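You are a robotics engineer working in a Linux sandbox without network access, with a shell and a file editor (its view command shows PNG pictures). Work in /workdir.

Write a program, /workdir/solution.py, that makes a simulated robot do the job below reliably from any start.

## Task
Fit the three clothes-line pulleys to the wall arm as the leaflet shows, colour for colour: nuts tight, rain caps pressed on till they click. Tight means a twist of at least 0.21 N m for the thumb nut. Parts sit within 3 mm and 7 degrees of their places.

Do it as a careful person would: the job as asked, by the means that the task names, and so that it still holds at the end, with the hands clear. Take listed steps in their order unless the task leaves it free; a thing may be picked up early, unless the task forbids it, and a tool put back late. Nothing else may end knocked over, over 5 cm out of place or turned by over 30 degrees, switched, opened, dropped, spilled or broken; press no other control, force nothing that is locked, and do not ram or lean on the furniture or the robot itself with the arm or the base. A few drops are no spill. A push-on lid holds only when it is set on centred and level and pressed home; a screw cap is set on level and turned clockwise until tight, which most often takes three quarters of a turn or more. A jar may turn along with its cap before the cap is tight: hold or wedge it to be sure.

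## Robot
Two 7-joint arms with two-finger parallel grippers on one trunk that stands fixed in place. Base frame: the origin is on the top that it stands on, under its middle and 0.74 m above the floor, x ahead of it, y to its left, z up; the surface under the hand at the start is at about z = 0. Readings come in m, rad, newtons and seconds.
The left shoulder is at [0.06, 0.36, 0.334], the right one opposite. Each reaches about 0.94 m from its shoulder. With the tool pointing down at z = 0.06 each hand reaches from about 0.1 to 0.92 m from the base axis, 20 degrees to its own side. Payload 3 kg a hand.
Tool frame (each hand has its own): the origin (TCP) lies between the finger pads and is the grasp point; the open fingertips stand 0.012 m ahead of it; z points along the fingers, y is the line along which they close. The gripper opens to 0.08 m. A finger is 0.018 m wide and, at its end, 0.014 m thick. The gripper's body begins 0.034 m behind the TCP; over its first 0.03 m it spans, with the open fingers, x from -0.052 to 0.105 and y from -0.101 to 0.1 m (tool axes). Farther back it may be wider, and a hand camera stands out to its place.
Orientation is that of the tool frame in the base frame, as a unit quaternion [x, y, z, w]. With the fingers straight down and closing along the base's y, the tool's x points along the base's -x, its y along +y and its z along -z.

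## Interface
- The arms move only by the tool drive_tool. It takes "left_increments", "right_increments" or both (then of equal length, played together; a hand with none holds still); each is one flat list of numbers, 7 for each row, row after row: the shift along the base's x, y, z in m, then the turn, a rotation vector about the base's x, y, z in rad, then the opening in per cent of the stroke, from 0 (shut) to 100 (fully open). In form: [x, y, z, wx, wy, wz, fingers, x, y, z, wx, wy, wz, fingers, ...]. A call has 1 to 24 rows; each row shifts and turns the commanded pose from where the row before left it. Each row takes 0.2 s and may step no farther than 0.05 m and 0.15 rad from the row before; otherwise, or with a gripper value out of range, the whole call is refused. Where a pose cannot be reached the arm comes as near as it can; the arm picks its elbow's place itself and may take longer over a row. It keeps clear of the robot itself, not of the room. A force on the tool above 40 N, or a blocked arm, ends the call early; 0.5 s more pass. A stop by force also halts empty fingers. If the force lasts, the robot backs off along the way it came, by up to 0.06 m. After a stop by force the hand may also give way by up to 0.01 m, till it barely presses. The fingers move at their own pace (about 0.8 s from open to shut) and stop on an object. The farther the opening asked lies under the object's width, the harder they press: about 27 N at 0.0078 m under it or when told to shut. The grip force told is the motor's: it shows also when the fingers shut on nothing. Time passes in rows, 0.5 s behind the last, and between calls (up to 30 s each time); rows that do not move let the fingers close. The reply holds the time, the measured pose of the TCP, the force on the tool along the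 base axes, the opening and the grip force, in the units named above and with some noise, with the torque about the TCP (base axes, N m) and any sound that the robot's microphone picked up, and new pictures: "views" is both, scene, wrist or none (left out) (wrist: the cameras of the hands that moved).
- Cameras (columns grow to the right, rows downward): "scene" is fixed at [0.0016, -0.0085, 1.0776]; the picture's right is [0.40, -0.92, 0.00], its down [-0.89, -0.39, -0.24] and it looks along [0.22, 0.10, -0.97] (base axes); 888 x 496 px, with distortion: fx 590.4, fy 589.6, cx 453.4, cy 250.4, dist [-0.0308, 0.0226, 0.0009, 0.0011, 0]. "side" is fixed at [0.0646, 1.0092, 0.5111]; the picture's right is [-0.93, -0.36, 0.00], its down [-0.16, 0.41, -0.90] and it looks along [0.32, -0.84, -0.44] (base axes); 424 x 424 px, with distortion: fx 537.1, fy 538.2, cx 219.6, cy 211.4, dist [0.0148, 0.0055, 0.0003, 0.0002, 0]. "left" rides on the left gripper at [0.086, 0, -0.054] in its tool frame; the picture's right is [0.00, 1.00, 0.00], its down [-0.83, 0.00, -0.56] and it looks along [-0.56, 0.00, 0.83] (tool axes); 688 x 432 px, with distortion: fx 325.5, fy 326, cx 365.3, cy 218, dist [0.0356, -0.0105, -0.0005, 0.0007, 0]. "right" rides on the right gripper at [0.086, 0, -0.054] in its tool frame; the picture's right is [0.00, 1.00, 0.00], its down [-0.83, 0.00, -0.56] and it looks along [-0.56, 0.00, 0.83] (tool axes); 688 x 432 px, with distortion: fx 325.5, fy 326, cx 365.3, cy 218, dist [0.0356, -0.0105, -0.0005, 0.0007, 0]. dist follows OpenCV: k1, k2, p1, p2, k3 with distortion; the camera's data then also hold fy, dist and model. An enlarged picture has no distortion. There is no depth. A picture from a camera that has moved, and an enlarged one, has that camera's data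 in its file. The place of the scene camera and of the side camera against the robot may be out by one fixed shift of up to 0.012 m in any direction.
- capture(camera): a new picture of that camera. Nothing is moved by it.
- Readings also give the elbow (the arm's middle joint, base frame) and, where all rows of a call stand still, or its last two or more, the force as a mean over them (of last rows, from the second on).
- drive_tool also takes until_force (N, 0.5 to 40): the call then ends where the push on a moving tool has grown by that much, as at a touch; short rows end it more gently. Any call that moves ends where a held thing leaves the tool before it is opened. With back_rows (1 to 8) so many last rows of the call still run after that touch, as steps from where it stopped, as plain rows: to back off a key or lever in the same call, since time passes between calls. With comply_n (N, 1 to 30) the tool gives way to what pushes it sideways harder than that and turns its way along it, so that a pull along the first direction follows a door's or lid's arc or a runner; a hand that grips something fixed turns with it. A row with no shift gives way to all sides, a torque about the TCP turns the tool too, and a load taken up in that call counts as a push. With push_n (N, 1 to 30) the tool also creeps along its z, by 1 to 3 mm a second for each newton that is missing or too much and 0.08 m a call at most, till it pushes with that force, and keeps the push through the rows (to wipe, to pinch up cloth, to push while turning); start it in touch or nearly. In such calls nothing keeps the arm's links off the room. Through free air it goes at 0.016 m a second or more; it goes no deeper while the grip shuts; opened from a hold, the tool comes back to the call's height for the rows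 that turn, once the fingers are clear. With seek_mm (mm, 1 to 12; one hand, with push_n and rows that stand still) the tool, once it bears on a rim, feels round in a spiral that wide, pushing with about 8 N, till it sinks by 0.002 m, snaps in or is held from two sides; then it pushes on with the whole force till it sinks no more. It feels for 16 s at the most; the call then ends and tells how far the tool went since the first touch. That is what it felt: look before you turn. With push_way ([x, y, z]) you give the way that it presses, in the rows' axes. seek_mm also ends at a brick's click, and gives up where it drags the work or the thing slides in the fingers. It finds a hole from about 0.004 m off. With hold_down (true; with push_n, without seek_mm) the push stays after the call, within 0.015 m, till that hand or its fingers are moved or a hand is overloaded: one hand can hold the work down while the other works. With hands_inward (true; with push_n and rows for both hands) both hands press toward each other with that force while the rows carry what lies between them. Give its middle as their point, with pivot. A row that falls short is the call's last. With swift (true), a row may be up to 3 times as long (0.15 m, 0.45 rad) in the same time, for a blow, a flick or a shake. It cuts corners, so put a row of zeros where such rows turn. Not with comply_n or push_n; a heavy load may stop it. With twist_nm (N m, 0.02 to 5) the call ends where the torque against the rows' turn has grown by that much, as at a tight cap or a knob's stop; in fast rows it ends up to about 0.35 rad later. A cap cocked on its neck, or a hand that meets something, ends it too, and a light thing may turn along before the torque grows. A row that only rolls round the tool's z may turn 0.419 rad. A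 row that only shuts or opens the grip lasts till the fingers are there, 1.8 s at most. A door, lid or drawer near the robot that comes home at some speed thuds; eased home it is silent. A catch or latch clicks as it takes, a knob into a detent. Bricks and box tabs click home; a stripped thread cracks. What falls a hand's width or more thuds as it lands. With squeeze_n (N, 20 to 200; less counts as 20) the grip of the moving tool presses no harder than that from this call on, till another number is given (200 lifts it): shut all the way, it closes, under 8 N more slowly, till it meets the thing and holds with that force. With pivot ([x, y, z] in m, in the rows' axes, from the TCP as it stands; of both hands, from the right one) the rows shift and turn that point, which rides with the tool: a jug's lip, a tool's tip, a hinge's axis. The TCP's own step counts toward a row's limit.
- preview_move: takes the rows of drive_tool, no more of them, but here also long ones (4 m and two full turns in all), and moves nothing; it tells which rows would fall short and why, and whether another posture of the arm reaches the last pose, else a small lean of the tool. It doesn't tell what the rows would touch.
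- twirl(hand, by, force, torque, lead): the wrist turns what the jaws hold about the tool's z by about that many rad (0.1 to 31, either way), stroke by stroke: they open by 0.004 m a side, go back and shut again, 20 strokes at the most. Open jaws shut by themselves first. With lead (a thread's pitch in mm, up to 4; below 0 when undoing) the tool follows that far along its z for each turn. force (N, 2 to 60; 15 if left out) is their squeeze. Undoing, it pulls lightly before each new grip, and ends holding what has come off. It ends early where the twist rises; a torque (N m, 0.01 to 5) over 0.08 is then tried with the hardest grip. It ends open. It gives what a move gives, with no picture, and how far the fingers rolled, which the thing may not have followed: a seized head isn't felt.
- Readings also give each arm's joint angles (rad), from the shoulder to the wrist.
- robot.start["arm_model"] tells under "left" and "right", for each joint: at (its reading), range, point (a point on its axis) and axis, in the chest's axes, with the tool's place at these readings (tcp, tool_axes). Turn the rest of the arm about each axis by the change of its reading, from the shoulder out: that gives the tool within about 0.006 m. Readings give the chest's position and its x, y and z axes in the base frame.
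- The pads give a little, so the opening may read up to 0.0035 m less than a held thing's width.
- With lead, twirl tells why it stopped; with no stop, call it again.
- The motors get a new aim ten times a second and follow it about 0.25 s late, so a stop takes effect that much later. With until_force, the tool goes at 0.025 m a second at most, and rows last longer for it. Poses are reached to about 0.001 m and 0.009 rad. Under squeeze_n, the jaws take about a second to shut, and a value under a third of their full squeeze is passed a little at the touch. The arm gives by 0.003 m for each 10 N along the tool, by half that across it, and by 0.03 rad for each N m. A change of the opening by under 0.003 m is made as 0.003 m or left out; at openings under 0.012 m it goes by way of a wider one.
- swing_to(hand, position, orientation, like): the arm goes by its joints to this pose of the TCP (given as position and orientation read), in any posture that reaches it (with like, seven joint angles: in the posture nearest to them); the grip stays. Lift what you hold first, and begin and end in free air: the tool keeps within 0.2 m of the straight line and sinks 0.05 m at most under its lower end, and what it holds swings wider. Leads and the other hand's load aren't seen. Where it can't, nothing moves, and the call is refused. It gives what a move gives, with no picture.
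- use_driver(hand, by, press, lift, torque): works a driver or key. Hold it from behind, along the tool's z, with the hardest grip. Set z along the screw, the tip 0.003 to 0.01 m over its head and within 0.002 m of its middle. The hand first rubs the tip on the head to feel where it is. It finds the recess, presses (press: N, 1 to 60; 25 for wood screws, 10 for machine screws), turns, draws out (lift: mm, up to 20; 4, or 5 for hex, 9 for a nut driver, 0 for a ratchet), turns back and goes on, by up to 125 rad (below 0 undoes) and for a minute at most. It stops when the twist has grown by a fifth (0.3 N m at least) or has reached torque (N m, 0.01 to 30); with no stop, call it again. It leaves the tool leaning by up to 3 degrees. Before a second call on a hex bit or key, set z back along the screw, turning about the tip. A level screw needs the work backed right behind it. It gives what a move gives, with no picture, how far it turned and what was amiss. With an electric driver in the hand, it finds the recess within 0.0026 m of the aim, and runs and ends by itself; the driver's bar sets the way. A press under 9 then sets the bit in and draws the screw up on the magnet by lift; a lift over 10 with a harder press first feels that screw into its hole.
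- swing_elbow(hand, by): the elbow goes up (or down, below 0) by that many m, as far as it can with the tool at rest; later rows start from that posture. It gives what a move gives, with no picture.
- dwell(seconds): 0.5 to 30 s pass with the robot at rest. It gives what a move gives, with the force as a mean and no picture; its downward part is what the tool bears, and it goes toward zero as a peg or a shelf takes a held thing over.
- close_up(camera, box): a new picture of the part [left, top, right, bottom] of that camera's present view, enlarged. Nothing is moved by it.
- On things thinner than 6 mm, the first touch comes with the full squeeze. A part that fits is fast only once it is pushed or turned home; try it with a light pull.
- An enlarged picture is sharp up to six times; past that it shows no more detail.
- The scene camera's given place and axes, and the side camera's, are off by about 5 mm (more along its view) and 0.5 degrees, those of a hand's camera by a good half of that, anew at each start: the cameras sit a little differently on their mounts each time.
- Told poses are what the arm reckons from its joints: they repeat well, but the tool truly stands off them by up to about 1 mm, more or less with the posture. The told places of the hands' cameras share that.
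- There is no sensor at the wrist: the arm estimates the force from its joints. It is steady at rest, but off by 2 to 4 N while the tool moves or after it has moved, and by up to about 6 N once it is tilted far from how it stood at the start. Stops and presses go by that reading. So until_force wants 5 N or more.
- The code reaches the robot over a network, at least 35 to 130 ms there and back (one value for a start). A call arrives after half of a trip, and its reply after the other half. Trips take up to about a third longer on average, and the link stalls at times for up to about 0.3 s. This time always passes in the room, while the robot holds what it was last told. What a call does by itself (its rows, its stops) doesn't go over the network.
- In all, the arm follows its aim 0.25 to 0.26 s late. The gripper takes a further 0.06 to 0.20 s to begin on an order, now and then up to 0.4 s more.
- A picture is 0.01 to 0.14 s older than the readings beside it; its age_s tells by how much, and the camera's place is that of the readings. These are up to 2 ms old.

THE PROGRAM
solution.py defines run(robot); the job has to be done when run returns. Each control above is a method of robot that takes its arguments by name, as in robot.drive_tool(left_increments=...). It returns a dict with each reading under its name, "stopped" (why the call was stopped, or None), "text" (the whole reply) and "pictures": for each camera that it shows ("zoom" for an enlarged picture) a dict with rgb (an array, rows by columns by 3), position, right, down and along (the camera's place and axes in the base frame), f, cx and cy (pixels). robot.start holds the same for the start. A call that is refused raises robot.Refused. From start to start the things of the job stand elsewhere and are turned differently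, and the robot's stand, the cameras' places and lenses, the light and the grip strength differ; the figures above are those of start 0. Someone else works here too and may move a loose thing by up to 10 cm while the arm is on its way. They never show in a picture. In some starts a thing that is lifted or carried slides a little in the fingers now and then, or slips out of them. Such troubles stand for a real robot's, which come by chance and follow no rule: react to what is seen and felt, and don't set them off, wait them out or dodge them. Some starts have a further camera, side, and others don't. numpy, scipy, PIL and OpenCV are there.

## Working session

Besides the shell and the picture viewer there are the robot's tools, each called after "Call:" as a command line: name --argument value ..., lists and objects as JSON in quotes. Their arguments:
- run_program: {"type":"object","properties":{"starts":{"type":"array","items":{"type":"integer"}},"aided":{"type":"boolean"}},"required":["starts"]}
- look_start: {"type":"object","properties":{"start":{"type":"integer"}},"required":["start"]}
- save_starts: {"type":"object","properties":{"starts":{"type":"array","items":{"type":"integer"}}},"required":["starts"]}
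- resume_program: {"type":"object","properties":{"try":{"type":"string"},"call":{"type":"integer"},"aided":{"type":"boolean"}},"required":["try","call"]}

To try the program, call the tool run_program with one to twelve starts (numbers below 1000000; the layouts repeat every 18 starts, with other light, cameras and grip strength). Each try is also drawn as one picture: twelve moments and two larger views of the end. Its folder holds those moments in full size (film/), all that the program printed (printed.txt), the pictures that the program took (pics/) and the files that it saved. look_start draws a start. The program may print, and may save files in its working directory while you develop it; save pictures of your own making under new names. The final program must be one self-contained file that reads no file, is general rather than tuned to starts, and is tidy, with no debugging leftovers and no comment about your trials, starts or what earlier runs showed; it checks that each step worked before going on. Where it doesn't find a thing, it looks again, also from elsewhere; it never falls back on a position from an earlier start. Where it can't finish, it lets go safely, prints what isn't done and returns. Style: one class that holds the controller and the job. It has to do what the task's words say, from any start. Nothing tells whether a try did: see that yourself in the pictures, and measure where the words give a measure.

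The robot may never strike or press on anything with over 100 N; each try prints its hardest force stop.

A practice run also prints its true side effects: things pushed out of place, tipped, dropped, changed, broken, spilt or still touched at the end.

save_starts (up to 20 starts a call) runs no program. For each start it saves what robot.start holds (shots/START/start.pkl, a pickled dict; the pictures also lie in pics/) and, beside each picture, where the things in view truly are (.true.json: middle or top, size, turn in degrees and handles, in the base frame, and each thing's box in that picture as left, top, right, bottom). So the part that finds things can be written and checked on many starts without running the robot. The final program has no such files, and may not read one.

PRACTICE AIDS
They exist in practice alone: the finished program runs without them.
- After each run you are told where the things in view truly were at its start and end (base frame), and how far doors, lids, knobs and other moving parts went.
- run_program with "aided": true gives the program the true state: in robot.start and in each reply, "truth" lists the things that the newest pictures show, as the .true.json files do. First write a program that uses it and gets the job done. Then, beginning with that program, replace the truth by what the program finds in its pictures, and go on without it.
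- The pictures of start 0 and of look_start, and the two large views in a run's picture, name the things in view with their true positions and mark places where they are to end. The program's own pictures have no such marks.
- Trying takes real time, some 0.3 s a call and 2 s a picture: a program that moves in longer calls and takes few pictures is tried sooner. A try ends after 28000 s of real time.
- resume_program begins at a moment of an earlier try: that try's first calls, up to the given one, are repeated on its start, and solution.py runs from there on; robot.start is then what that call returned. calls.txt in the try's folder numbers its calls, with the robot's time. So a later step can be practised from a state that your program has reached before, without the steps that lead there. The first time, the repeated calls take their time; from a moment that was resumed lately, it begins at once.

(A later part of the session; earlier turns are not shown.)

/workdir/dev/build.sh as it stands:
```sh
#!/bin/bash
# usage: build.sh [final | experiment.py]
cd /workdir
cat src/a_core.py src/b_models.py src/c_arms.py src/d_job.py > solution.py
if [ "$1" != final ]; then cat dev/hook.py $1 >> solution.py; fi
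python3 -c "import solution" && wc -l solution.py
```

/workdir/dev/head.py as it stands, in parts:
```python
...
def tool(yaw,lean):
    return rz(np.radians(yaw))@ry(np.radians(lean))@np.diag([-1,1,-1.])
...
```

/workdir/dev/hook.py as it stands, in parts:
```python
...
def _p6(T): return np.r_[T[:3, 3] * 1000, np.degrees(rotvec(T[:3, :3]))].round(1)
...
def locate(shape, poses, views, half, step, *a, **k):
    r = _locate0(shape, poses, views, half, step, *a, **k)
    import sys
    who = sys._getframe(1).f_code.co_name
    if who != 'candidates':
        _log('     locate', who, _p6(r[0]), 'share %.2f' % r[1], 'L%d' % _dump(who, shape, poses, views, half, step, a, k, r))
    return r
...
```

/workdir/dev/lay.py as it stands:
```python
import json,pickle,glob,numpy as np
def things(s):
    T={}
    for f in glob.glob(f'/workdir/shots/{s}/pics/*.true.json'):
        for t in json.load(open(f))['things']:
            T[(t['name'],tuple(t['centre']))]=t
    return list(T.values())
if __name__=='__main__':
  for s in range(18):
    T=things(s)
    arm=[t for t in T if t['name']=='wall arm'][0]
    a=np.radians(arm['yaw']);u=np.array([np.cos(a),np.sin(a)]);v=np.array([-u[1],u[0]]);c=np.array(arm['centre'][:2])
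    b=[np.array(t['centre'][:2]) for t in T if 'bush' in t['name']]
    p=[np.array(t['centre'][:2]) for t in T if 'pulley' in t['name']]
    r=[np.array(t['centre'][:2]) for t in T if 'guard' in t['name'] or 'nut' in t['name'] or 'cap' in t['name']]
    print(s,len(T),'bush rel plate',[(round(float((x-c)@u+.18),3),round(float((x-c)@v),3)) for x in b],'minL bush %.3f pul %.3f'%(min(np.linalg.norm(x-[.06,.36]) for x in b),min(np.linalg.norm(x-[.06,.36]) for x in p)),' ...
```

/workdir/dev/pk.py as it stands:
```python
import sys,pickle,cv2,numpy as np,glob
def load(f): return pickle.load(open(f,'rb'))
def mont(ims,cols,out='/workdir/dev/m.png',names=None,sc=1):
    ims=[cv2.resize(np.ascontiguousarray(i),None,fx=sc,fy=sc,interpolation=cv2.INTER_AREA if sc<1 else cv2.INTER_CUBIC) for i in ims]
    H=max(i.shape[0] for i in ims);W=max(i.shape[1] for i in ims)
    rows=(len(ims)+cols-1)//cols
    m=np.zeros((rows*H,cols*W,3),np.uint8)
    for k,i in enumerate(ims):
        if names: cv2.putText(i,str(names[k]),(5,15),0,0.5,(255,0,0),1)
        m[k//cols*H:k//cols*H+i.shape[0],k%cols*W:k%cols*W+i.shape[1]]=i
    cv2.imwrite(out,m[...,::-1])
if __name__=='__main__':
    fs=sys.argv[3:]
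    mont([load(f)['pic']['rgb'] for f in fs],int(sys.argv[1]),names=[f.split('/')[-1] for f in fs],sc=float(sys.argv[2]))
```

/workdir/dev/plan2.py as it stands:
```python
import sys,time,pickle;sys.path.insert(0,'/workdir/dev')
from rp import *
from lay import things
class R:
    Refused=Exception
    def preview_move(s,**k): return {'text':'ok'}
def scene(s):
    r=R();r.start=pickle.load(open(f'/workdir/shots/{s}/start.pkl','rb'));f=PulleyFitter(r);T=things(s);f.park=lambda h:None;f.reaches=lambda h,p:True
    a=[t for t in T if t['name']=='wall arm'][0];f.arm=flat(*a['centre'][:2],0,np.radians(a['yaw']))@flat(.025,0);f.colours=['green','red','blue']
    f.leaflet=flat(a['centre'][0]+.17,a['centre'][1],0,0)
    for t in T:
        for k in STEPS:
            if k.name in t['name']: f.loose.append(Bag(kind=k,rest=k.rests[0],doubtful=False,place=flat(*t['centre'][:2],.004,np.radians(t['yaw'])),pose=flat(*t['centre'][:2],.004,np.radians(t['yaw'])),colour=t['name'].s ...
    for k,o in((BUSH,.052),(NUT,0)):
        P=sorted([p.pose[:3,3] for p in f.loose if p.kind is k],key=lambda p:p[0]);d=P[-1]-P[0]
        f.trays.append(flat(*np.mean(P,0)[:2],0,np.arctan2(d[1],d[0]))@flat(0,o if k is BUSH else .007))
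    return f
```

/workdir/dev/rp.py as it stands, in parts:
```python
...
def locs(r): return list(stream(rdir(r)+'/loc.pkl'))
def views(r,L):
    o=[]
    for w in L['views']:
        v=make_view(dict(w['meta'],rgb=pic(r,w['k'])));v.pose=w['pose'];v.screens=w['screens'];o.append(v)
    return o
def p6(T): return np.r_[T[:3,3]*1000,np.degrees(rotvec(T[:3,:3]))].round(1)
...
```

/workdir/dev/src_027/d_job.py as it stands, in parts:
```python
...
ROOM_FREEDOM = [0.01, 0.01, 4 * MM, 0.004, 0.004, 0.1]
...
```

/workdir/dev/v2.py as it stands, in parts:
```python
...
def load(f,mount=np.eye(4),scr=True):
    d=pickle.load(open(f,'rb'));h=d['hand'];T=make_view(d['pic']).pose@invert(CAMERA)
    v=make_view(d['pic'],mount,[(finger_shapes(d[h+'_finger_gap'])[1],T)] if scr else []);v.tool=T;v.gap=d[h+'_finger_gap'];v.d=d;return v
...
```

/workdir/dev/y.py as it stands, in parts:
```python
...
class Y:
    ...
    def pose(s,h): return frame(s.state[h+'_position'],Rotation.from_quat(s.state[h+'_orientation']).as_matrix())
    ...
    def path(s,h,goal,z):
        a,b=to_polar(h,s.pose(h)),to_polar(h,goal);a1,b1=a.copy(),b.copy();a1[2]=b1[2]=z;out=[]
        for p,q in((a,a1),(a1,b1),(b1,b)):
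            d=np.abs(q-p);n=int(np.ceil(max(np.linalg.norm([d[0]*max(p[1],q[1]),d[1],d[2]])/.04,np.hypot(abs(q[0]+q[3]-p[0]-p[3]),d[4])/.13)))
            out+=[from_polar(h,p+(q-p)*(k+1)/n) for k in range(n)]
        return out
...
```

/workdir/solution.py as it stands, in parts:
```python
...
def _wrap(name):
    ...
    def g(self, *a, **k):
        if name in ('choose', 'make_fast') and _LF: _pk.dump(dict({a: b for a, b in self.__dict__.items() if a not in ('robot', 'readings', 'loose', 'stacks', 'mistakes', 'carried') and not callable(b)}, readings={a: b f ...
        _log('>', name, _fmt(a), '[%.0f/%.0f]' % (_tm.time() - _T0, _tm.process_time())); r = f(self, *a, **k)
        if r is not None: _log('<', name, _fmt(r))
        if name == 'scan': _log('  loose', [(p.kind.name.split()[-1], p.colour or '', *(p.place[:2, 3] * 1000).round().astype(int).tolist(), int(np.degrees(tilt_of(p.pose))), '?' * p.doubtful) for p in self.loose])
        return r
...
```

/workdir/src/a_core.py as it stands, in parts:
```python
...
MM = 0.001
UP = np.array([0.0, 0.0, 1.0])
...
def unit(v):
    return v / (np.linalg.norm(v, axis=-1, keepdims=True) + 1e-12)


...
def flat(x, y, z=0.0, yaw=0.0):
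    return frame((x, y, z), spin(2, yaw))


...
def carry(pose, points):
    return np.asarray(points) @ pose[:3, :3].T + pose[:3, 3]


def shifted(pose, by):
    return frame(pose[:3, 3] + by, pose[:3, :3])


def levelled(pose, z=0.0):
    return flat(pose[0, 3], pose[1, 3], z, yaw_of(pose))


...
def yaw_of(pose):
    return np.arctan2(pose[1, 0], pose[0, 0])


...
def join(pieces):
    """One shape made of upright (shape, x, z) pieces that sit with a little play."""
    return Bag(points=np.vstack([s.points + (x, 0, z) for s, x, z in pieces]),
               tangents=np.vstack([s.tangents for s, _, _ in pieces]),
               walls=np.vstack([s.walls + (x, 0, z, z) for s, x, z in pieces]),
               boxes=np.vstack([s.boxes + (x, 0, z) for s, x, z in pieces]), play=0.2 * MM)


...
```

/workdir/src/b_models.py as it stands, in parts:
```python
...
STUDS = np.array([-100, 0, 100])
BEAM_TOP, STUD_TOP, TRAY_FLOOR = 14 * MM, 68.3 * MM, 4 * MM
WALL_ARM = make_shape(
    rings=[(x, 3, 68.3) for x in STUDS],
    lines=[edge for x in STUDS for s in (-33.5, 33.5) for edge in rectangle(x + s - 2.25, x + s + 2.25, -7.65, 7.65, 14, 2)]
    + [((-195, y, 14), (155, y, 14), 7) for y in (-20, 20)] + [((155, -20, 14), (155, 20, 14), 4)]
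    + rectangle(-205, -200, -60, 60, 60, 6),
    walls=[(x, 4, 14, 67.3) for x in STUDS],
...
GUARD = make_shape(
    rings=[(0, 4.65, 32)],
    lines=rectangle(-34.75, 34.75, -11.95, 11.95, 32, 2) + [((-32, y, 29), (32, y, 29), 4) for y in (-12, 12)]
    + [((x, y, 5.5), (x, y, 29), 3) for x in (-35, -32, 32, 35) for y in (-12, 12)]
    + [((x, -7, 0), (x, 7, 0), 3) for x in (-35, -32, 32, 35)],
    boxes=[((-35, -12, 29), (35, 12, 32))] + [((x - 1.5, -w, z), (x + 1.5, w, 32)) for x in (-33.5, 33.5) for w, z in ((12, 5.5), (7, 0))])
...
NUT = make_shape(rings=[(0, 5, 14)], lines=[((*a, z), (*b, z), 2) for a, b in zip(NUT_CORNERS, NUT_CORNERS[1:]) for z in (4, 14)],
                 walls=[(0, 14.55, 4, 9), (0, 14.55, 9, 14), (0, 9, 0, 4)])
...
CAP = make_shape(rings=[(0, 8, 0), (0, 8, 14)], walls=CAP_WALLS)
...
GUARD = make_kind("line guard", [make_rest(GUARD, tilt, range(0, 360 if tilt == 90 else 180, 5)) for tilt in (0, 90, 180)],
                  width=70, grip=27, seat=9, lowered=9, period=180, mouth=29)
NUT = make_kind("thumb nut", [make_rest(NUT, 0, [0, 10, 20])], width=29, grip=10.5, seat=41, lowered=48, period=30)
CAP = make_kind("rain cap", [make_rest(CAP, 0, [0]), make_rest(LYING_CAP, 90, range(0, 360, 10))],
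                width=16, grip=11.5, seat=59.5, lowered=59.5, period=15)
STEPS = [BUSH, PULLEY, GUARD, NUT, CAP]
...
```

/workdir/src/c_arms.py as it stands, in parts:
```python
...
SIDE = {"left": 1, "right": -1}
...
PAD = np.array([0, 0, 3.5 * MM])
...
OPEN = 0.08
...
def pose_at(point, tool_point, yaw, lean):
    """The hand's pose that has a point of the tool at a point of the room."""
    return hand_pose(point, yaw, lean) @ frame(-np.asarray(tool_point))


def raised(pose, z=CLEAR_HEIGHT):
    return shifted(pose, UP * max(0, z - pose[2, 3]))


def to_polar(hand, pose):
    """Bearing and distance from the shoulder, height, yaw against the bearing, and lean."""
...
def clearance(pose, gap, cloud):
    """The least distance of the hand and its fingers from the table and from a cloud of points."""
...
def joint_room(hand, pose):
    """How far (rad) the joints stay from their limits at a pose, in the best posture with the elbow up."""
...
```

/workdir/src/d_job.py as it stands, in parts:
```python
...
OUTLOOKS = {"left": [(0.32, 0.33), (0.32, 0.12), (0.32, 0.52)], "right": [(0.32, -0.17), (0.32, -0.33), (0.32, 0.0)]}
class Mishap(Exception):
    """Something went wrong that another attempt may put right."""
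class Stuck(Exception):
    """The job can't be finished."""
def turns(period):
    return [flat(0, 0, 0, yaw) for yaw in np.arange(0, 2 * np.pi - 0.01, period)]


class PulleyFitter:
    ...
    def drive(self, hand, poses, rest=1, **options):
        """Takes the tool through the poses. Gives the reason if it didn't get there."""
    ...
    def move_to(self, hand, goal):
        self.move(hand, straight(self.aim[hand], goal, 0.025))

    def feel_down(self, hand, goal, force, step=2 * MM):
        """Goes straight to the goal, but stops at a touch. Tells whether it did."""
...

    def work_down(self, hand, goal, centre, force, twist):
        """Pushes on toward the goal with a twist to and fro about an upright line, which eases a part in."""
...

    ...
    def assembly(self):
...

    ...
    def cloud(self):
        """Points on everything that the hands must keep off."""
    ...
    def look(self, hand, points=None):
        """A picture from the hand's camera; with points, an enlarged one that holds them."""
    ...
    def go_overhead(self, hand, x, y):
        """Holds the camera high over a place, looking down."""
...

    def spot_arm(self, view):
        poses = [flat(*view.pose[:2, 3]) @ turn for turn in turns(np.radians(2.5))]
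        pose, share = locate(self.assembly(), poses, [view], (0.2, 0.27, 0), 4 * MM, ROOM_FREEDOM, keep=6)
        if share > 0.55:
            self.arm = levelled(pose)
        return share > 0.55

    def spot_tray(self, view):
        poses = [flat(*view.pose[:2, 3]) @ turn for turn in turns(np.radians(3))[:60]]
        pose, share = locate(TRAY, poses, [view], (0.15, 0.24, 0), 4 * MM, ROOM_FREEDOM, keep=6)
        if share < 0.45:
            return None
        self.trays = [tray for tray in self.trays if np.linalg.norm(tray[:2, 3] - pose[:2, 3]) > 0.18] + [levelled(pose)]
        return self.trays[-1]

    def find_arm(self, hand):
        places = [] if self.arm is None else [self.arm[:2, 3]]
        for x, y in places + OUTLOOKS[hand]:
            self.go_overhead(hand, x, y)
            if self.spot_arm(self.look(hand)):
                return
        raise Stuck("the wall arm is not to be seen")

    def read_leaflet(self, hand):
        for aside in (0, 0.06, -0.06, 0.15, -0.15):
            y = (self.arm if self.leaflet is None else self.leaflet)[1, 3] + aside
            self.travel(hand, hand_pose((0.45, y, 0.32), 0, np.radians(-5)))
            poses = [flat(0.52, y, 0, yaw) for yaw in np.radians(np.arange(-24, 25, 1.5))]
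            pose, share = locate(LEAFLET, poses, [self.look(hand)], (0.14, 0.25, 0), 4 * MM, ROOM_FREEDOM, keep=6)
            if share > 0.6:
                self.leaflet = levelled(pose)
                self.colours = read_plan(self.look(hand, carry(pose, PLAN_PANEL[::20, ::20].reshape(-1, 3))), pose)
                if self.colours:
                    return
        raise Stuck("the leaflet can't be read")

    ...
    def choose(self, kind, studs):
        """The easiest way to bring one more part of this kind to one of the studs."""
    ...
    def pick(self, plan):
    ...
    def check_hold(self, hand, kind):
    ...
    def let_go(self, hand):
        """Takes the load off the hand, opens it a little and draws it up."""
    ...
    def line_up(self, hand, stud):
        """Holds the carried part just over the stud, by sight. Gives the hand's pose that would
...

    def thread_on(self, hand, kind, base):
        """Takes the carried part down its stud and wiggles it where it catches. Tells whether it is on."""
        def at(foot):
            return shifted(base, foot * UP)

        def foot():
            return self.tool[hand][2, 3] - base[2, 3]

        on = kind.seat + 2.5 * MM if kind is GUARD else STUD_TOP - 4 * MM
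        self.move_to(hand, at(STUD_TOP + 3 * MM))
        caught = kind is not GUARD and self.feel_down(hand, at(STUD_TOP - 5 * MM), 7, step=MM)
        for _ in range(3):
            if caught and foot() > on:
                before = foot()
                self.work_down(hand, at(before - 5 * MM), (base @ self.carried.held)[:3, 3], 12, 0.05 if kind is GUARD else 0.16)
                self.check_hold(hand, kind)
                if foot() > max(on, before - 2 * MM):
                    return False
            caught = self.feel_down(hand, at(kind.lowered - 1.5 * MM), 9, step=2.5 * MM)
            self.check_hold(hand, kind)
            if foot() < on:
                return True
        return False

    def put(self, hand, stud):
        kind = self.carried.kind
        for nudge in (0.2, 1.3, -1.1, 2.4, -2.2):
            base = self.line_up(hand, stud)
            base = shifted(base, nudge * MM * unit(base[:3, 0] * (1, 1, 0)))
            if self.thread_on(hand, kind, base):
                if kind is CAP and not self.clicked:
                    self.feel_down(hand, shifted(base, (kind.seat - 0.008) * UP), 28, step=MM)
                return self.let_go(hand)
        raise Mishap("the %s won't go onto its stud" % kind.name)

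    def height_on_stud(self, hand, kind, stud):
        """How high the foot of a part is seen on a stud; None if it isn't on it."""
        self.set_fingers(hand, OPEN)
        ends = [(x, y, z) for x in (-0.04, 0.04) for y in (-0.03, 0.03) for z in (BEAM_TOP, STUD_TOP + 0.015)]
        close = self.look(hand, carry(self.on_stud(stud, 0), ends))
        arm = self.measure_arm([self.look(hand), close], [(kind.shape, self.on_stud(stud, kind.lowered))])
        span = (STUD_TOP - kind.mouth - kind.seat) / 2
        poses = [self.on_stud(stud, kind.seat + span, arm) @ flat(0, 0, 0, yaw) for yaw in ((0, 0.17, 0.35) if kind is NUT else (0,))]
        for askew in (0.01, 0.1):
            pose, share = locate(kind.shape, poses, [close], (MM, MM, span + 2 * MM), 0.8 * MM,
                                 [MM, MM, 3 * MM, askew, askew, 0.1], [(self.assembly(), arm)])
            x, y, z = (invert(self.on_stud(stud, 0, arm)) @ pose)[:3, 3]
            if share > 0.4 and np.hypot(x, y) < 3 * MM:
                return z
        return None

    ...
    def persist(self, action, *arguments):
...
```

Call:
resume_program --try "027_start37" --call 309 --aided true

```text
start 37: the program ran to its end; ended at 695 s after 58 calls; force stops 1, the hardest at 59 N; side effects: none; picture: runs/028_start37/film.png
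truly, at the start (base frame, m): wall arm middle [0.338, 0.162, 0.034], turned -91.0 degrees; axle bush middle [0.231, 0.424, 0.016], turned -91.0 degrees; green pulley middle [0.416, 0.51, 0.013], turned -91.0 degrees; line guard middle [0.234, -0.107, 0.02], turned -2.0 degrees; axle bush middle [0.323, 0.423, 0.016], turned -91.0 degrees; red pulley middle [0.232, 0.511, 0.013], turned -91.0 degrees; line guard middle [0.334, -0.11, 0.02], turned -2.0 degrees; axle bush middle [0.415, 0.423, 0.016], turned -91.0 degrees; blue pulley middle [0.324, 0.51, 0.013], turned -91.0 degrees; line guard middle [0.433, -0.113, 0.02], turned -2.0 degrees; thumb nut middle [0.24, -0.168, 0.011], turned -92.0 degrees; rain cap middle [0.238, -0.222, 0.013], turned -92.0 degrees; thumb nut middle [0.332, -0.17, 0.011], turned -92.0 degrees; rain cap middle [0.33, -0.224, 0.013], turned -92.0 degrees; thumb nut middle [0.424, -0.173, 0.011], turned -92.0 degrees; rain cap middle [0.422, -0.227, 0.013], turned -92.0 degrees
truly, at the end (base frame, m): wall arm middle [0.339, 0.153, 0.034], turned -91.0 degrees; axle bush middle [0.336, 0.028, 0.026], turned 170.0 degrees; green pulley middle [0.341, 0.228, 0.028], turned -168.0 degrees; line guard middle [0.336, 0.028, 0.025], turned -91.0 degrees; red pulley middle [0.338, 0.128, 0.027], turned 178.0 degrees; line guard middle [0.339, 0.128, 0.025], turned -91.0 degrees; axle bush middle [0.341, 0.227, 0.026], turned -139.0 degrees; blue pulley middle [0.336, 0.027, 0.027], turned 167.0 degrees; line guard middle [0.341, 0.227, 0.025], turned -92.0 degrees; thumb nut middle [0.24, -0.168, 0.011], turned -92.0 degrees; rain cap middle [0.238, -0.222, 0.013], turned -92.0 degrees; thumb nut middle [0.23, 0.127, 0.007], turned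 -101.0 degrees; rain cap middle [0.33, -0.224, 0.013], turned -92.0 degrees; thumb nut middle [0.341, 0.228, 0.048], turned -48.0 degrees; rain cap middle [0.422, -0.227, 0.013], turned -92.0 degrees; yellow parts tray middle [0.323, 0.475, 0.007], turned -91.0 degrees
1.0 0 True foot 48.1 arm [339.6 134.3 -91.2]
0 1.2 False foot 66.8 arm [340.3 131.2 -90.9]
-1.6 0 True foot 48.1 arm [340.6 131.5 -90.9]
0 -1.8 True foot 48.7 arm [340.6 130.2 -90.9]
1.6 1.6 False foot 68.3 arm [338.2 126.5 -91.5]
TypeError: can't multiply sequence by non-int of type 'numpy.bool'
```

```bash
cd /workdir; sed -i "s/'?' \* p.doubtful/'?' * int(p.doubtful)/" dev/hook.py; grep -E "#|thread_on|measure_arm|spot_arm|set_down" runs/028_start37/log.txt | grep -v -E "close_up|capture" | cut -c1-190 | sed -n 6,75p
```

```text
   #7 t599 r n16 d[  7.2 304.8  82.3] w1.05 g0  -> [338.9 134.3  99.8] F [-1.0, -0.2, 0.5] Tz 0.01 gap 29.3 23.8  
     locate measure_arm [340.  133.9  -0.6   0.    0.  -91.1] share 0.72 L4
> thread_on (right, thumb nut, [ 339.8  133.3   14.6  125.7 -128.8   -0.1]) [1804/6]
   #10 t602 r n2 d[  0.9  -0.6 -14.4] w-0.00 g0  -> [340.1 133.2  86.1] F [-1.7, -0.2, -0.8] Tz 0.1 gap 29.3 24.2  
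   #11 t604 r n9 d[ 0.  0. -8.] w0.00 g0 {'until_force': 7} -> [340.6 133.2  82.2] F [-0.5, -0.8, -0.2] Tz 0.09 gap 29.3 23.6 stopped in row 7 (right hand): the force on the tool changed by 
   #12 t609 r n24 d[-0.8  0.1 -5. ] w0.00 g0 {'until_force': 12} -> [339.3 134.5  78.3] F [-1.1, 4.5, 4.1] Tz -0.07 gap 29.3 24.1  
   #13 t611 r n8 d[  0.    0.  -16.1] w-0.00 g0 {'until_force': 9} -> [339.  134.   62.7] F [1.9, 0.3, 2.6] Tz 0.09 gap 29.3 24.1 stopped in row 8 (right hand): the force on the tool changed
< thread_on True
   #14 t613 r n6 d[ 0.8  0.3 38.9] w0.01 g0  -> [339.9 134.2 101.3] F [0.3, 0.5, 2.1] Tz 0.09 gap 29.3 24.1  
     locate measure_arm [340.6 131.4  -1.   -0.   -0.  -90.9] share 0.82 L7
   #17 t616 r n2 d[ 0.8 -2.8 -0.8] w-0.00 g0  -> [340.4 131.6 101.2] F [1.2, 1.2, 1.3] Tz 0.02 gap 29.3 23.4  
     locate measure_arm [340.5 131.3  -0.9  -0.   -0.  -90.9] share 0.77 L10
> thread_on (right, thumb nut, [ 341.6  131.2   14.6 -124.7  127.2    2.9]) [1887/10]
   #20 t619 r n2 d[  1.   -0.3 -14.9] w0.00 g0  -> [341.9 131.2  85.6] F [1.3, 1.4, 1.4] Tz 0.29 gap 29.3 23.9  
   #21 t621 r n10 d[ 0.  0. -8.] w0.00 g0 {'until_force': 7} -> [340.9 131.6  81.9] F [-1.0, -0.5, 1.5] Tz 0.2 gap 29.3 24.5 stopped in row 9 (right hand): the force on the tool changed by a
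   #22 t626 r n24 d[ 0.7 -0.4 -5. ] w0.00 g0 {'until_force': 12} -> [340.7 131.8  81.4] F [0.9, 0.9, 2.7] Tz -0.03 gap 29.3 24.3 stopped in row 23 (right hand): the force on the tool changed
< thread_on False
   #23 t628 r n5 d[-0.3 -0.5 20.4] w0.11 g0  -> [340.7 131.6 101.9] F [-1.5, -0.4, 0.5] Tz -0.04 gap 29.3 23.5  
     locate measure_arm [340.7 131.5  -1.1  -0.   -0.  -91. ] share 0.83 L13
> thread_on (right, thumb nut, [ 340.7  132.9   14.7 -126.4  125.9    2.6]) [1941/11]
   #26 t631 r n2 d[  0.3   1.6 -15.8] w-0.01 g0  -> [341.2 132.7  85.6] F [-1.0, 0.9, 2.0] Tz -0.04 gap 29.3 23.5  
   #27 t633 r n9 d[ 0.  0. -8.] w0.00 g0 {'until_force': 7} -> [340.2 132.7  81. ] F [-0.6, -0.3, 1.4] Tz 0.01 gap 29.3 24.5 stopped in row 9 (right hand): the force on the tool changed by a
   #28 t639 r n24 d[ 0.5  0.2 -5. ] w0.00 g0 {'until_force': 12} -> [340.3 132.9  76.1] F [-2.6, -1.1, 0.7] Tz 0.0 gap 29.3 24.3  
   #29 t641 r n7 d[  0.    0.  -14.8] w-0.00 g0 {'until_force': 9} -> [340.5 132.9  62.8] F [0.7, 0.5, 3.3] Tz -0.12 gap 29.3 24.0 stopped in row 7 (right hand): the force on the tool change
< thread_on True
   #30 t643 r n6 d[ 0.2 -1.6 39.1] w0.00 g0  -> [340.4 130.7 102.2] F [1.1, -1.1, 2.3] Tz 0.17 gap 29.3 23.8  
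     locate measure_arm [340.6 130.1  -1.2   0.   -0.  -90.9] share 0.73 L16
   #33 t646 r n2 d[-0.1 -1.  -0.8] w-0.01 g0  -> [340.8 129.7 101. ] F [0.5, -0.3, 2.1] Tz -0.1 gap 29.3 24.3  
     locate measure_arm [340.5 130.4  -1.3  -0.   -0.  -90.9] share 0.75 L19
> thread_on (right, thumb nut, [ 338.8  130.6   14.7 -124.7  124.1    5.8]) [2012/15]
   #36 t649 r n2 d[ -1.8   0.3 -15.1] w0.00 g0  -> [338.5 130.9  86.1] F [1.1, 0.2, 1.6] Tz -0.05 gap 29.3 24.0  
   #37 t651 r n10 d[ 0.  0. -8.] w0.00 g0 {'until_force': 7} -> [339.7 131.1  79. ] F [2.6, 2.7, 3.0] Tz -0.08 gap 29.3 23.8  
   #38 t654 r n8 d[  0.    0.  -16.8] w0.00 g0 {'until_force': 9} -> [339.3 130.6  63.4] F [1.8, 1.7, 6.9] Tz 0.05 gap 29.0 23.7  
< thread_on True
   #39 t655 r n6 d[ 1.8  0.  40.9] w0.05 g0  -> [341.  130.7 102.2] F [-2.3, 0.3, 1.3] Tz 0.09 gap 28.8 24.2  
     locate measure_arm [338.5 126.9  -1.4  -0.   -0.  -91.4] share 0.74 L22
   #42 t658 r n2 d[-2.2 -3.9 -0.7] w-0.01 g0  -> [338.7 126.5 101.8] F [0.3, 1.9, 0.3] Tz -0.01 gap 28.8 23.9  
     locate measure_arm [338.4 126.7  -1.2   0.    0.  -91.4] share 0.69 L25
> thread_on (right, thumb nut, [ 339.9  125.6   15.1 -124.9  119.4   10.3]) [2070/18]
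   #45 t661 r n2 d[  1.5  -1.1 -15. ] w-0.01 g0  -> [339.7 125.2  86.6] F [0.9, 3.1, 0.5] Tz -0.01 gap 28.8 24.3  
   #46 t663 r n9 d[ 0.  0. -8.] w0.00 g0 {'until_force': 7} -> [340.2 125.4  83.4] F [0.6, 2.3, 0.7] Tz 0.02 gap 28.8 24.2 stopped in row 8 (right hand): the force on the tool changed by as 
   #47 t668 r n24 d[-0.3  0.2 -5. ] w0.00 g0 {'until_force': 12} -> [339.9 126.7  83.4] F [-0.6, 0.3, 1.3] Tz -0.07 gap 28.8 23.7 stopped in row 20 (right hand): the force on the tool change
< thread_on False
   #48 t669 r n3 d[ 0.   0.  31.6] w0.00 g0  -> [340.  126.9 115.2] F [-0.1, 1.0, 0.1] Tz -0.1 gap 28.8 24.0  
   #49 t673 r n17 d[ 39.4  -0.2 187.1] w-1.75 g0  -> [378.9 126.4 301.9] F [0.7, 2.1, 0.3] Tz -0.02 gap 28.8 24.3  
     locate spot_arm [337.7 127.   -0.6  -0.4  -0.1 -91.5] share 0.62 L26
> set_down (right) [2123/24]
   #51 preview every row is in reach
   #52 t683 r n12 d[-149.3    0.5 -261. ] w0.52 g0  -> [230.4 126.4  40.3] F [0.8, 0.7, 1.2] Tz 0.05 gap 28.8 24.4  
   #53 t687 r n17 d[  0.   0. -31.] w0.00 g0 {'until_force': 6} -> [230.6 127.1  15.4] F [-0.1, 0.8, 0.2] Tz -0.05 gap 28.8 24.1 stopped in row 16 (right hand): the force on the tool changed
   #54 t688 r n2 d[0. 0. 0.] w0.00 g48  -> [230.6 127.1  15.3] F [-0.2, 0.6, 0.4] Tz -0.05 gap 38.7 0.1  
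   #55 t690 r n6 d[ 0.   0.  99.6] w0.00 g48  -> [229.9 127.  115.2] F [-0.1, -1.3, 0.4] Tz -0.13 gap 38.7 0.0  
   #56 t692 r n9 d[ 40.5  -0.1 187.1] w-0.53 g100  -> [270.7 127.3 302.9] F [-1.5, -0.1, 0.8] Tz -0.05 gap 80.0 0.1  
```

```bash
cd /workdir; cat > dev/x/exp.py <<'E'
STATE='/workdir/runs/027_start37/state_309.pkl'
def experiment(f):
    plan=f.choose(NUT,[1,2]);f.pick(plan);h=plan.hand
    for dx,dy in ((0,1.3),(-1.8,0),(1.6,1.6),(0,-2.5)):
        base=f.line_up(h,1);a0=f.arm.copy()
        x=unit(base[:3,0]*(1,1,0));b=shifted(base,MM*(dx*x+dy*np.cross(UP,x)))
        f.move_to(h,shifted(b,(STUD_TOP+3*MM)*UP));c=f.feel_down(h,shifted(b,(STUD_TOP-5*MM)*UP),7,step=MM);t=f.readings['time']
        if c: f.drive(h,[],rest=2,push_n=8,seek_mm=3,push_way=[0,0,-1])
        print(dx,dy,c,'foot %.1f'%(1e3*(f.tool[h][2,3]-base[2,3])),'t %.0f'%(f.readings['time']-t),'arm',_p6(a0)[[0,1,5]],[l for l in f.readings['text'].splitlines() if not l.startswith(('left_','right_','chest','time','right joints'))])
    f.line_up(h,1);print(_p6(f.arm))
E
dev/build.sh dev/x/exp.py
```

```text
1414 solution.py
```

Call:
resume_program --try "027_start37" --call 309

```text
start 37: the program ran to its end; ended at 658 s after 45 calls; force stops 0; side effects: line nut1 is still touched; picture: runs/029_start37/film.png
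truly, at the start (base frame, m): wall arm middle [0.338, 0.162, 0.034], turned -91.0 degrees; axle bush middle [0.231, 0.424, 0.016], turned -91.0 degrees; green pulley middle [0.416, 0.51, 0.013], turned -91.0 degrees; line guard middle [0.234, -0.107, 0.02], turned -2.0 degrees; axle bush middle [0.323, 0.423, 0.016], turned -91.0 degrees; red pulley middle [0.232, 0.511, 0.013], turned -91.0 degrees; line guard middle [0.334, -0.11, 0.02], turned -2.0 degrees; axle bush middle [0.415, 0.423, 0.016], turned -91.0 degrees; blue pulley middle [0.324, 0.51, 0.013], turned -91.0 degrees; line guard middle [0.433, -0.113, 0.02], turned -2.0 degrees; thumb nut middle [0.24, -0.168, 0.011], turned -92.0 degrees; rain cap middle [0.238, -0.222, 0.013], turned -92.0 degrees; thumb nut middle [0.332, -0.17, 0.011], turned -92.0 degrees; rain cap middle [0.33, -0.224, 0.013], turned -92.0 degrees; thumb nut middle [0.424, -0.173, 0.011], turned -92.0 degrees; rain cap middle [0.422, -0.227, 0.013], turned -92.0 degrees
truly, at the end (base frame, m): wall arm middle [0.339, 0.153, 0.034], turned -91.0 degrees; green pulley middle [0.341, 0.228, 0.028], turned -168.0 degrees; line guard middle [0.336, 0.028, 0.025], turned -91.0 degrees; red pulley middle [0.338, 0.128, 0.027], turned 179.0 degrees; line guard middle [0.338, 0.128, 0.025], turned -91.0 degrees; blue pulley middle [0.336, 0.028, 0.027], turned 167.0 degrees; line guard middle [0.34, 0.228, 0.025], turned -92.0 degrees; thumb nut middle [0.24, -0.168, 0.011], turned -92.0 degrees; rain cap middle [0.238, -0.222, 0.013], turned -92.0 degrees; thumb nut middle [0.339, 0.126, 0.093], turned -35.0 degrees; rain cap middle [0.33, -0.224, 0.013], turned -92.0 degrees; thumb nut middle [0.34, 0.228, 0.048], turned -47.0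 degrees; rain cap middle [0.422, -0.227, 0.013], turned -92.0 degrees; pulley leaflet middle [0.604, 0.084, 0.133], turned -88.0 degrees; yellow spares tray middle [0.332, -0.162, 0.007], turned -92.0 degrees; yellow parts tray middle [0.323, 0.475, 0.007], turned -91.0 degrees
0 1.3 True foot 48.0 t 6 arm [339.7 134.1 -91.2] ['the right tool went since the first touch: [-0.0023, 0.0008, -0.0197]', 'stops so far: 1, the hardest at 59 N', 'stopped in row 2 (right hand): it sank and bears again, or is held from two sides; the commanded pose is now the measured one']
-1.8 0 True foot 48.8 t 3 arm [338.9 132.3 -91.3] ['the right tool went since the first touch: [-0.001, -0.0011, -0.0182]', 'stops so far: 1, the hardest at 59 N', 'stopped in row 2 (right hand): it sank and bears again, or is held from two sides; the commanded pose is now the measured one']
1.6 1.6 True foot 48.3 t 6 arm [339.9 130.8 -91. ] ['the right tool went since the first touch: [-0.0023, 0.0014, -0.0196]', 'stops so far: 1, the hardest at 59 N', 'stopped in row 2 (right hand): it sank and bears again, or is held from two sides; the commanded pose is now the measured one']
0 -2.5 True foot 48.7 t 4 arm [338.4 128.7 -91.3] ['the right tool went since the first touch: [0.0014, 0.0007, -0.0196]', 'stops so far: 1, the hardest at 59 N', 'stopped in row 2 (right hand): it sank and bears again, or is held from two sides; the commanded pose is now the measured one']
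[337.9 126.8   0.   -0.   -0.  -91.4]
```

```bash
cd /workdir; python3 - <<'E'
s=open('src/d_job.py').read()
def sub(old,new,count=1):
    global s
    assert s.count(old)>=1,old
    s=s.replace(old,new,count)
def between(a,b,new):
    global s
    i=s.index(a);j=s.index(b,i) if b else len(s);s=s[:i]+new+s[j:]
between('    def thread_on','    def height_on_stud','''    def thread_on(self, hand, kind, base):
        """Takes the carried part down its stud, feeling for the way where it catches. Tells whether it is on."""
        def foot():
            return self.tool[hand][2, 3] - base[2, 3]

        def down_to(height):
            return shifted(self.aim[hand], (base[2, 3] + height - self.aim[hand][2, 3]) * UP)

        entry = STUD_TOP - kind.mouth
        self.move_to(hand, shifted(base, (STUD_TOP + 3 * MM) * UP))
        if kind is GUARD and self.feel_down(hand, down_to(entry + 3 * MM), 9, step=4 * MM):
            return False
        if self.feel_down(hand, down_to(entry - 5 * MM), 7, step=MM) and foot() > entry - 4 * MM:
            self.drive(hand, [], rest=2, push_n=8, seek_mm=3, push_way=[0, 0, -1])
            self.check_hold(hand, kind)
            if foot() > entry - 4 * MM:
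                return False
        if kind is CAP and not self.clicked:
            self.feel_down(hand, down_to(kind.seat - 0.008), 28, step=MM)
        elif foot() > kind.lowered + MM:
            self.feel_down(hand, down_to(kind.lowered - 1.5 * MM), 9, step=2.5 * MM)
        if kind is GUARD and foot() > kind.seat + 2.5 * MM:
            self.work_down(hand, down_to(kind.seat - 1.5 * MM), (base @ self.carried.held)[:3, 3], 12, 0.05)
        self.check_hold(hand, kind)
        return kind is not GUARD or foot() < kind.seat + 2.5 * MM

    def put(self, hand, stud):
        for nudge in (0.2, 1.2, -0.8, 2.2, -1.8):
            base = self.line_up(hand, stud)
            if self.thread_on(hand, self.carried.kind, shifted(base, nudge * MM * unit(base[:3, 0] * (1, 1, 0)))):
                return self.let_go(hand)
        raise Mishap("the %s won't go onto its stud" % self.carried.kind.name)

''')
open('src/d_job.py','w').write(s)
E
cat > /tmp/a.py <<'E'
import sys,time;sys.path.insert(0,'/workdir/dev')
from rp import *
A=pickle.load(open('/tmp/ins.pkl','rb'))
print('cap foot',sorted(round((a['after']@a['held'])[2,3]*1e3,1) for a in A if STEPS[a['kind']] is CAP))
# false wall arms in overhead pictures of the trays
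o=[]
for run in ('027_start36','027_start41','027_start43','027_start46','027_start47','027_start53'):
    for l in locs(run):
        if l['who'] in('spot_tray','spot_arm'):
            v=views(run,l)[0]
            for stack in ([],STEPS[:4]):
                sh=join([(WALL_ARM,0,0)]+[(k.shape,x*MM,k.seat) for x in STUDS for k in stack])
                p,s=locate(sh,[flat(*v.pose[:2,3])@t for t in turns(np.radians(2.5))],[v],(0.2,0.27,0),4*MM,ROOM_FREEDOM,keep=6)
                o.append('%s%d %.2f(%d,%d,%d)'%(l['who'][5],len(stack),s,*p[:2,3]*1e3,np.degrees(yaw_of(p))))
    print(run,*o);o=[]
E
timeout 550 python3 /tmp/a.py
```

```text
cap foot [np.float64(59.0), np.float64(59.2), np.float64(59.3), np.float64(59.5), np.float64(59.7), np.float64(59.7), np.float64(59.7), np.float64(60.0), np.float64(60.1), np.float64(60.2), np.float64(60.4), np.float64(60.4), np.float64(60.4), np.float64(60.5), np.float64(60.6), np.float64(61.1), np.float64(62.7), np.float64(66.6), np.float64(66.6), np.float64(68.3), np.float64(68.6)]
027_start36 a0 0.86(344,158,-87) a4 0.13(334,190,92) t0 0.82(346,160,-87) t4 0.19(338,160,-87) t0 0.46(350,62,92) t4 0.25(317,-105,175)
027_start41 a0 0.85(288,162,-90) a4 0.21(288,162,-89) t0 0.81(285,162,-89) t4 0.17(277,163,-90) t0 0.41(284,62,-90) t4 0.23(282,-96,-11)
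027_start43 a0 0.75(283,142,-90) a4 0.22(292,142,-89) t0 0.80(283,145,-90) t4 0.19(283,145,-90) t0 0.44(284,43,-90) t4 0.27(284,-97,-1)
027_start46 a0 0.86(294,52,-90) a4 0.14(302,135,89) t0 0.48(291,155,90) t4 0.14(299,132,90) t0 0.71(292,56,-90) t4 0.26(296,-199,172)
027_start47 a0 0.74(286,146,-90) a4 0.21(294,147,-90) t0 0.76(283,145,-89) t4 0.17(292,181,90) t0 0.38(283,45,90) t4 0.25(256,-115,0)
027_start53 a0 0.83(344,139,-98) a4 0.19(334,141,-99) t0 0.85(342,137,-99) t4 0.17(332,144,-99) t0 0.54(326,39,-99) t4 0.28(291,-106,0)
```

```bash
cd /workdir; python3 - <<'E'
s=open('src/d_job.py').read()
def sub(old,new,count=1):
    global s
    assert s.count(old)>=1,old
    s=s.replace(old,new,count)
def between(a,b,new):
    global s
    i=s.index(a);j=s.index(b,i) if b else len(s);s=s[:i]+new+s[j:]
between('    def spot_arm','    def spot_tray','')
between('    def find_arm','    def read_leaflet','''    def find_arm(self, hand):
        """Looks for the wall arm from above, till it is seen from straight over it."""
        for place in [(0.32, 0.12) if self.arm is None else self.arm[:2, 3], *OUTLOOKS[hand]]:
            for _ in range(3):
                self.go_overhead(hand, *place)
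                poses = [flat(*place) @ turn for turn in turns(np.radians(2.5))]
                pose, share = locate(self.assembly(), poses, [self.look(hand)], (0.2, 0.27, 0), 4 * MM, ROOM_FREEDOM, keep=6)
                if share < 0.42:
                    break
                if np.linalg.norm(pose[:2, 3] - place) < 0.06:
                    self.arm = levelled(pose)
                    return
                place = pose[:2, 3]
        raise Stuck("the wall arm is not to be seen")

''')
open('src/d_job.py','w').write(s)
E
ls runs/027_start43 | grep state | tr '\n' ' '; cat > dev/x/exp.py <<'E'
STATE='/workdir/runs/027_start43/state_167.pkl'
def experiment(f):
    f.persist(f.do_step,GUARD);print(f.stacks and [len(s) for s in f.stacks])
E
dev/build.sh dev/x/exp.py
```

```text
state_102.pkl state_113.pkl state_126.pkl state_139.pkl state_154.pkl state_167.pkl state_175.pkl state_200.pkl state_203.pkl state_218.pkl state_221.pkl state_229.pkl state_249.pkl state_30.pkl state_45.pkl state_48.pkl state_62.pkl state_65.pkl state_79.pkl state_89.pkl 1405 solution.py
```

Call:
resume_program --try "027_start43" --call 167

```text
start 43: the program ran to its end; ended at 498 s after 67 calls; force stops 1, the hardest at 57 N; side effects: none; picture: runs/030_start43/film.png
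truly, at the start (base frame, m): wall arm middle [0.285, 0.17, 0.034], turned -90.0 degrees; axle bush middle [0.197, 0.426, 0.016], turned -89.0 degrees; green pulley middle [0.38, 0.515, 0.013], turned -89.0 degrees; line guard middle [0.186, -0.096, 0.02], turned -1.0 degrees; axle bush middle [0.289, 0.427, 0.016], turned -89.0 degrees; red pulley middle [0.196, 0.513, 0.013], turned -89.0 degrees; line guard middle [0.285, -0.098, 0.02], turned -1.0 degrees; axle bush middle [0.381, 0.428, 0.016], turned -89.0 degrees; blue pulley middle [0.288, 0.514, 0.013], turned -89.0 degrees; line guard middle [0.384, -0.101, 0.02], turned -1.0 degrees; thumb nut middle [0.192, -0.156, 0.011], turned -91.0 degrees; rain cap middle [0.191, -0.21, 0.013], turned -91.0 degrees; thumb nut middle [0.284, -0.158, 0.011], turned -91.0 degrees; rain cap middle [0.282, -0.212, 0.013], turned -91.0 degrees; thumb nut middle [0.376, -0.16, 0.011], turned -91.0 degrees; rain cap middle [0.374, -0.214, 0.013], turned -91.0 degrees
truly, at the end (base frame, m): wall arm middle [0.287, 0.172, 0.034], turned -90.0 degrees; axle bush middle [0.287, 0.047, 0.026], turned -174.0 degrees; green pulley middle [0.287, 0.247, 0.027], turned -174.0 degrees; line guard middle [0.287, 0.146, 0.025], turned -90.0 degrees; red pulley middle [0.287, 0.148, 0.027], turned -136.0 degrees; line guard middle [0.286, 0.247, 0.025], turned -90.0 degrees; axle bush middle [0.287, 0.247, 0.026], turned -140.0 degrees; blue pulley middle [0.287, 0.047, 0.027], turned 179.0 degrees; line guard middle [0.373, -0.134, 0.016], turned 0.0 degrees; thumb nut middle [0.192, -0.156, 0.011], turned -91.0 degrees; rain cap middle [0.191, -0.21, 0.013], turned -91.0 degrees; thumb nut middle [0.284, -0.158, 0.011],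 turned -91.0 degrees; rain cap middle [0.282, -0.212, 0.013], turned -91.0 degrees; thumb nut middle [0.376, -0.16, 0.011], turned -91.0 degrees; rain cap middle [0.374, -0.214, 0.013], turned -91.0 degrees; yellow parts tray middle [0.288, 0.479, 0.007], turned -89.0 degrees
Trying again: the line guard is not where it was
<run_path>.Stuck: no line guard can be found and reached
```

```bash
cd /workdir; grep -E "^[<>] (choose|thread_on|scan|search|height)|preview|loose|seek" runs/030_start43/log.txt | cut -c1-240 | head -24; cat > /tmp/a.py <<'E'
import sys,time;sys.path.insert(0,'/workdir/dev')
from plan2 import *
def load(fn):
    d=pickle.load(open(fn,'rb'));f=PulleyFitter.__new__(PulleyFitter);f.__dict__.update(d)
    f.loose=[Bag(**dict(q,kind=STEPS[q['kind']],rest=STEPS[q['kind']].rests[q['rest']])) for q in d['loose']];f.stacks=[[STEPS[k] for k,z in s] for s in d['stacks']];return f
fn=sorted(glob.glob('/workdir/runs/030_start43/state_*.pkl'),key=lambda s:int(s.split('_')[-1][:-4]))[3];f=load(fn);cloud=f.cloud()
for part in f.loose:
  if part.rest.upset:
    print(p6(part.place),[ (h,to_polar(h,part.place)[:2]) for h in SIDE])
    for hand in SIDE:
      for lean in np.radians([50,45,40,30,-30,-40]):
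        for flip in (0,):
          pad=carry(part.rest.pose,GUARD.grip*UP);pad[2]=max(pad[2],8.5*MM*np.cos(lean)+9*MM*abs(np.sin(lean))+1.5*MM)
          g=part.place@pose_at(pad,PAD,-np.pi/2 if lean>0 else np.pi/2,lean)
          print(hand,round(np.degrees(lean)),to_polar(hand,g)*[57.3,1e3,1e3,57.3,57.3],'room %.2f %.2f clear %.1f'%(joint_room(hand,g),joint_room(hand,raised(g)),1e3*clearance(g,OPEN,cloud)))
E
python3 /tmp/a.py
```

```text
> choose (line guard, (0, 1, 2)) [619/1]
   #1 preview every row is in reach
< choose plan(right line guard None stud 0 polar [ 39. 415.  34.  50.  -0.])
> scan (right, 0.3842, -0.1005, line guard) [630/2]
  loose [('guard', '', 186, -96, 0, ''), ('nut', '', 191, -156, 0, ''), ('cap', '', 190, -210, 0, ''), ('guard', '', 285, -98, 0, ''), ('nut', '', 284, -158, 0, ''), ('nut', '', 376, -160, 0, ''), ('cap', '', 283, -212, 0, ''), ('cap', '', 
> choose (line guard, (0, 1, 2)) [655/14]
   #8 preview every row is in reach
< choose plan(right line guard None stud 0 polar [ 49. 346.  34.  39.  -0.])
> thread_on (right, line guard, [ 286.9  244.2   29.5    0.5 -179.9    0.1]) [699/17]
< thread_on True
> height_on_stud (right, line guard, 0) [746/17]
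< height_on_stud 0.0091
> choose (line guard, (1, 2)) [750/18]
   #30 preview every row is in reach
< choose plan(right line guard None stud 1 polar [ 65. 294.  34.  24.  20.])
> thread_on (right, line guard, [ 286.6  144.6   29.6   -0.6 -160.3    0.5]) [785/19]
   #42 t412 r n2 d[0. 0. 0.] w0.00 g0 {'push_n': 8, 'seek_mm': 3, 'push_way': [0, 0, -1]} -> [288.6 147.1  38.3] F [-8.4, 3.2, 8.4] Tz -0.21 gap 69.7 24.4  
< thread_on True
> height_on_stud (right, line guard, 1) [950/19]
< height_on_stud 0.0092
> choose (line guard, (2)) [954/20]
> search_for (line guard, (2)) [954/20]
> scan (right, 0.3200, -0.1700, line guard) [954/20]
  loose [('nut', '', 191, -156, 0, ''), ('nut', '', 284, -158, 0, ''), ('cap', '', 282, -212, 0, ''), ('cap', '', 190, -210, 0, ''), ('nut', '', 376, -160, 0, ''), ('cap', '', 374, -214, 0, ''), ('guard', '', 373, -130, 90, '?')]
[ 372.7 -126.9    4.    -0.    -0.  -179.1] [('left', array([-1.  ,  0.58])), ('right', array([0.64, 0.39]))]
left 50 [ -56.93  572.72   20.11 -212.21   50.  ] room -0.62 -0.55 clear -4.2
left 45 [ -56.94  572.9    20.35 -212.19   45.  ] room -0.52 -0.42 clear -4.2
left 40 [ -56.95  573.09   20.48 -212.18   40.  ] room -0.39 -0.33 clear -4.2
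left 30 [ -56.98  573.51   20.39 -212.16   30.  ] room -0.19 0.41 clear -4.2
left -30 [-56.98 573.51  20.39 -32.14 -30.  ] room -0.16 0.46 clear -4.2
left -40 [-56.95 573.09  20.48 -32.17 -40.  ] room -0.41 -0.32 clear -14.3
right 50 [ 37.53 394.15  20.11  53.36  50.  ] room 0.83 0.78 clear -4.2
right 45 [ 37.51 394.03  20.35  53.39  45.  ] room 0.77 0.73 clear -4.2
right 40 [ 37.48 393.89  20.48  53.41  40.  ] room 0.73 0.69 clear -4.2
right 30 [ 37.42 393.59  20.39  53.47  30.  ] room 0.64 0.60 clear -4.2
right -30 [  37.42  393.59   20.39 -126.54  -30.  ] room 0.47 0.36 clear -4.2
right -40 [  37.48  393.89   20.48 -126.6   -40.  ] room 0.50 0.40 clear -14.3
[ 372.5 -133.5    4.     0.     0.     0.2] [('left', array([-1.01,  0.58])), ('right', array([0.63, 0.39]))]
left 50 [-57.8  586.39  20.11 -32.03  50.  ] room 0.63 0.81 clear -8.4
left 45 [-57.79 586.22  20.35 -32.04  45.  ] room 0.71 0.88 clear -4.3
left 40 [-57.78 586.03  20.48 -32.05  40.  ] room 0.77 0.95 clear -4.3
left 30 [-57.75 585.6   20.39 -32.08  30.  ] room 0.89 1.07 clear -4.4
left -30 [ -57.75  585.6    20.39 -212.09  -30.  ] room 0.40 0.36 clear -4.4
left -40 [ -57.78  586.03   20.48 -212.07  -40.  ] room 0.40 0.36 clear -14.3
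right 50 [  35.61  384.37   20.11 -125.45   50.  ] room -0.67 -0.66 clear -8.4
right 45 [  35.64  384.49   20.35 -125.47   45.  ] room -0.62 -0.89 clear -4.3
right 40 [  35.67  384.62   20.48 -125.5    40.  ] room -0.55 0.17 clear -4.3
right 30 [  35.73  384.91   20.39 -125.56   30.  ] room -0.33 0.25 clear -4.4
right -30 [ 35.73 384.91  20.39  54.45 -30.  ] room -0.32 0.25 clear -4.4
right -40 [ 35.67 384.62  20.48  54.51 -40.  ] room -0.53 0.12 clear -14.3
```

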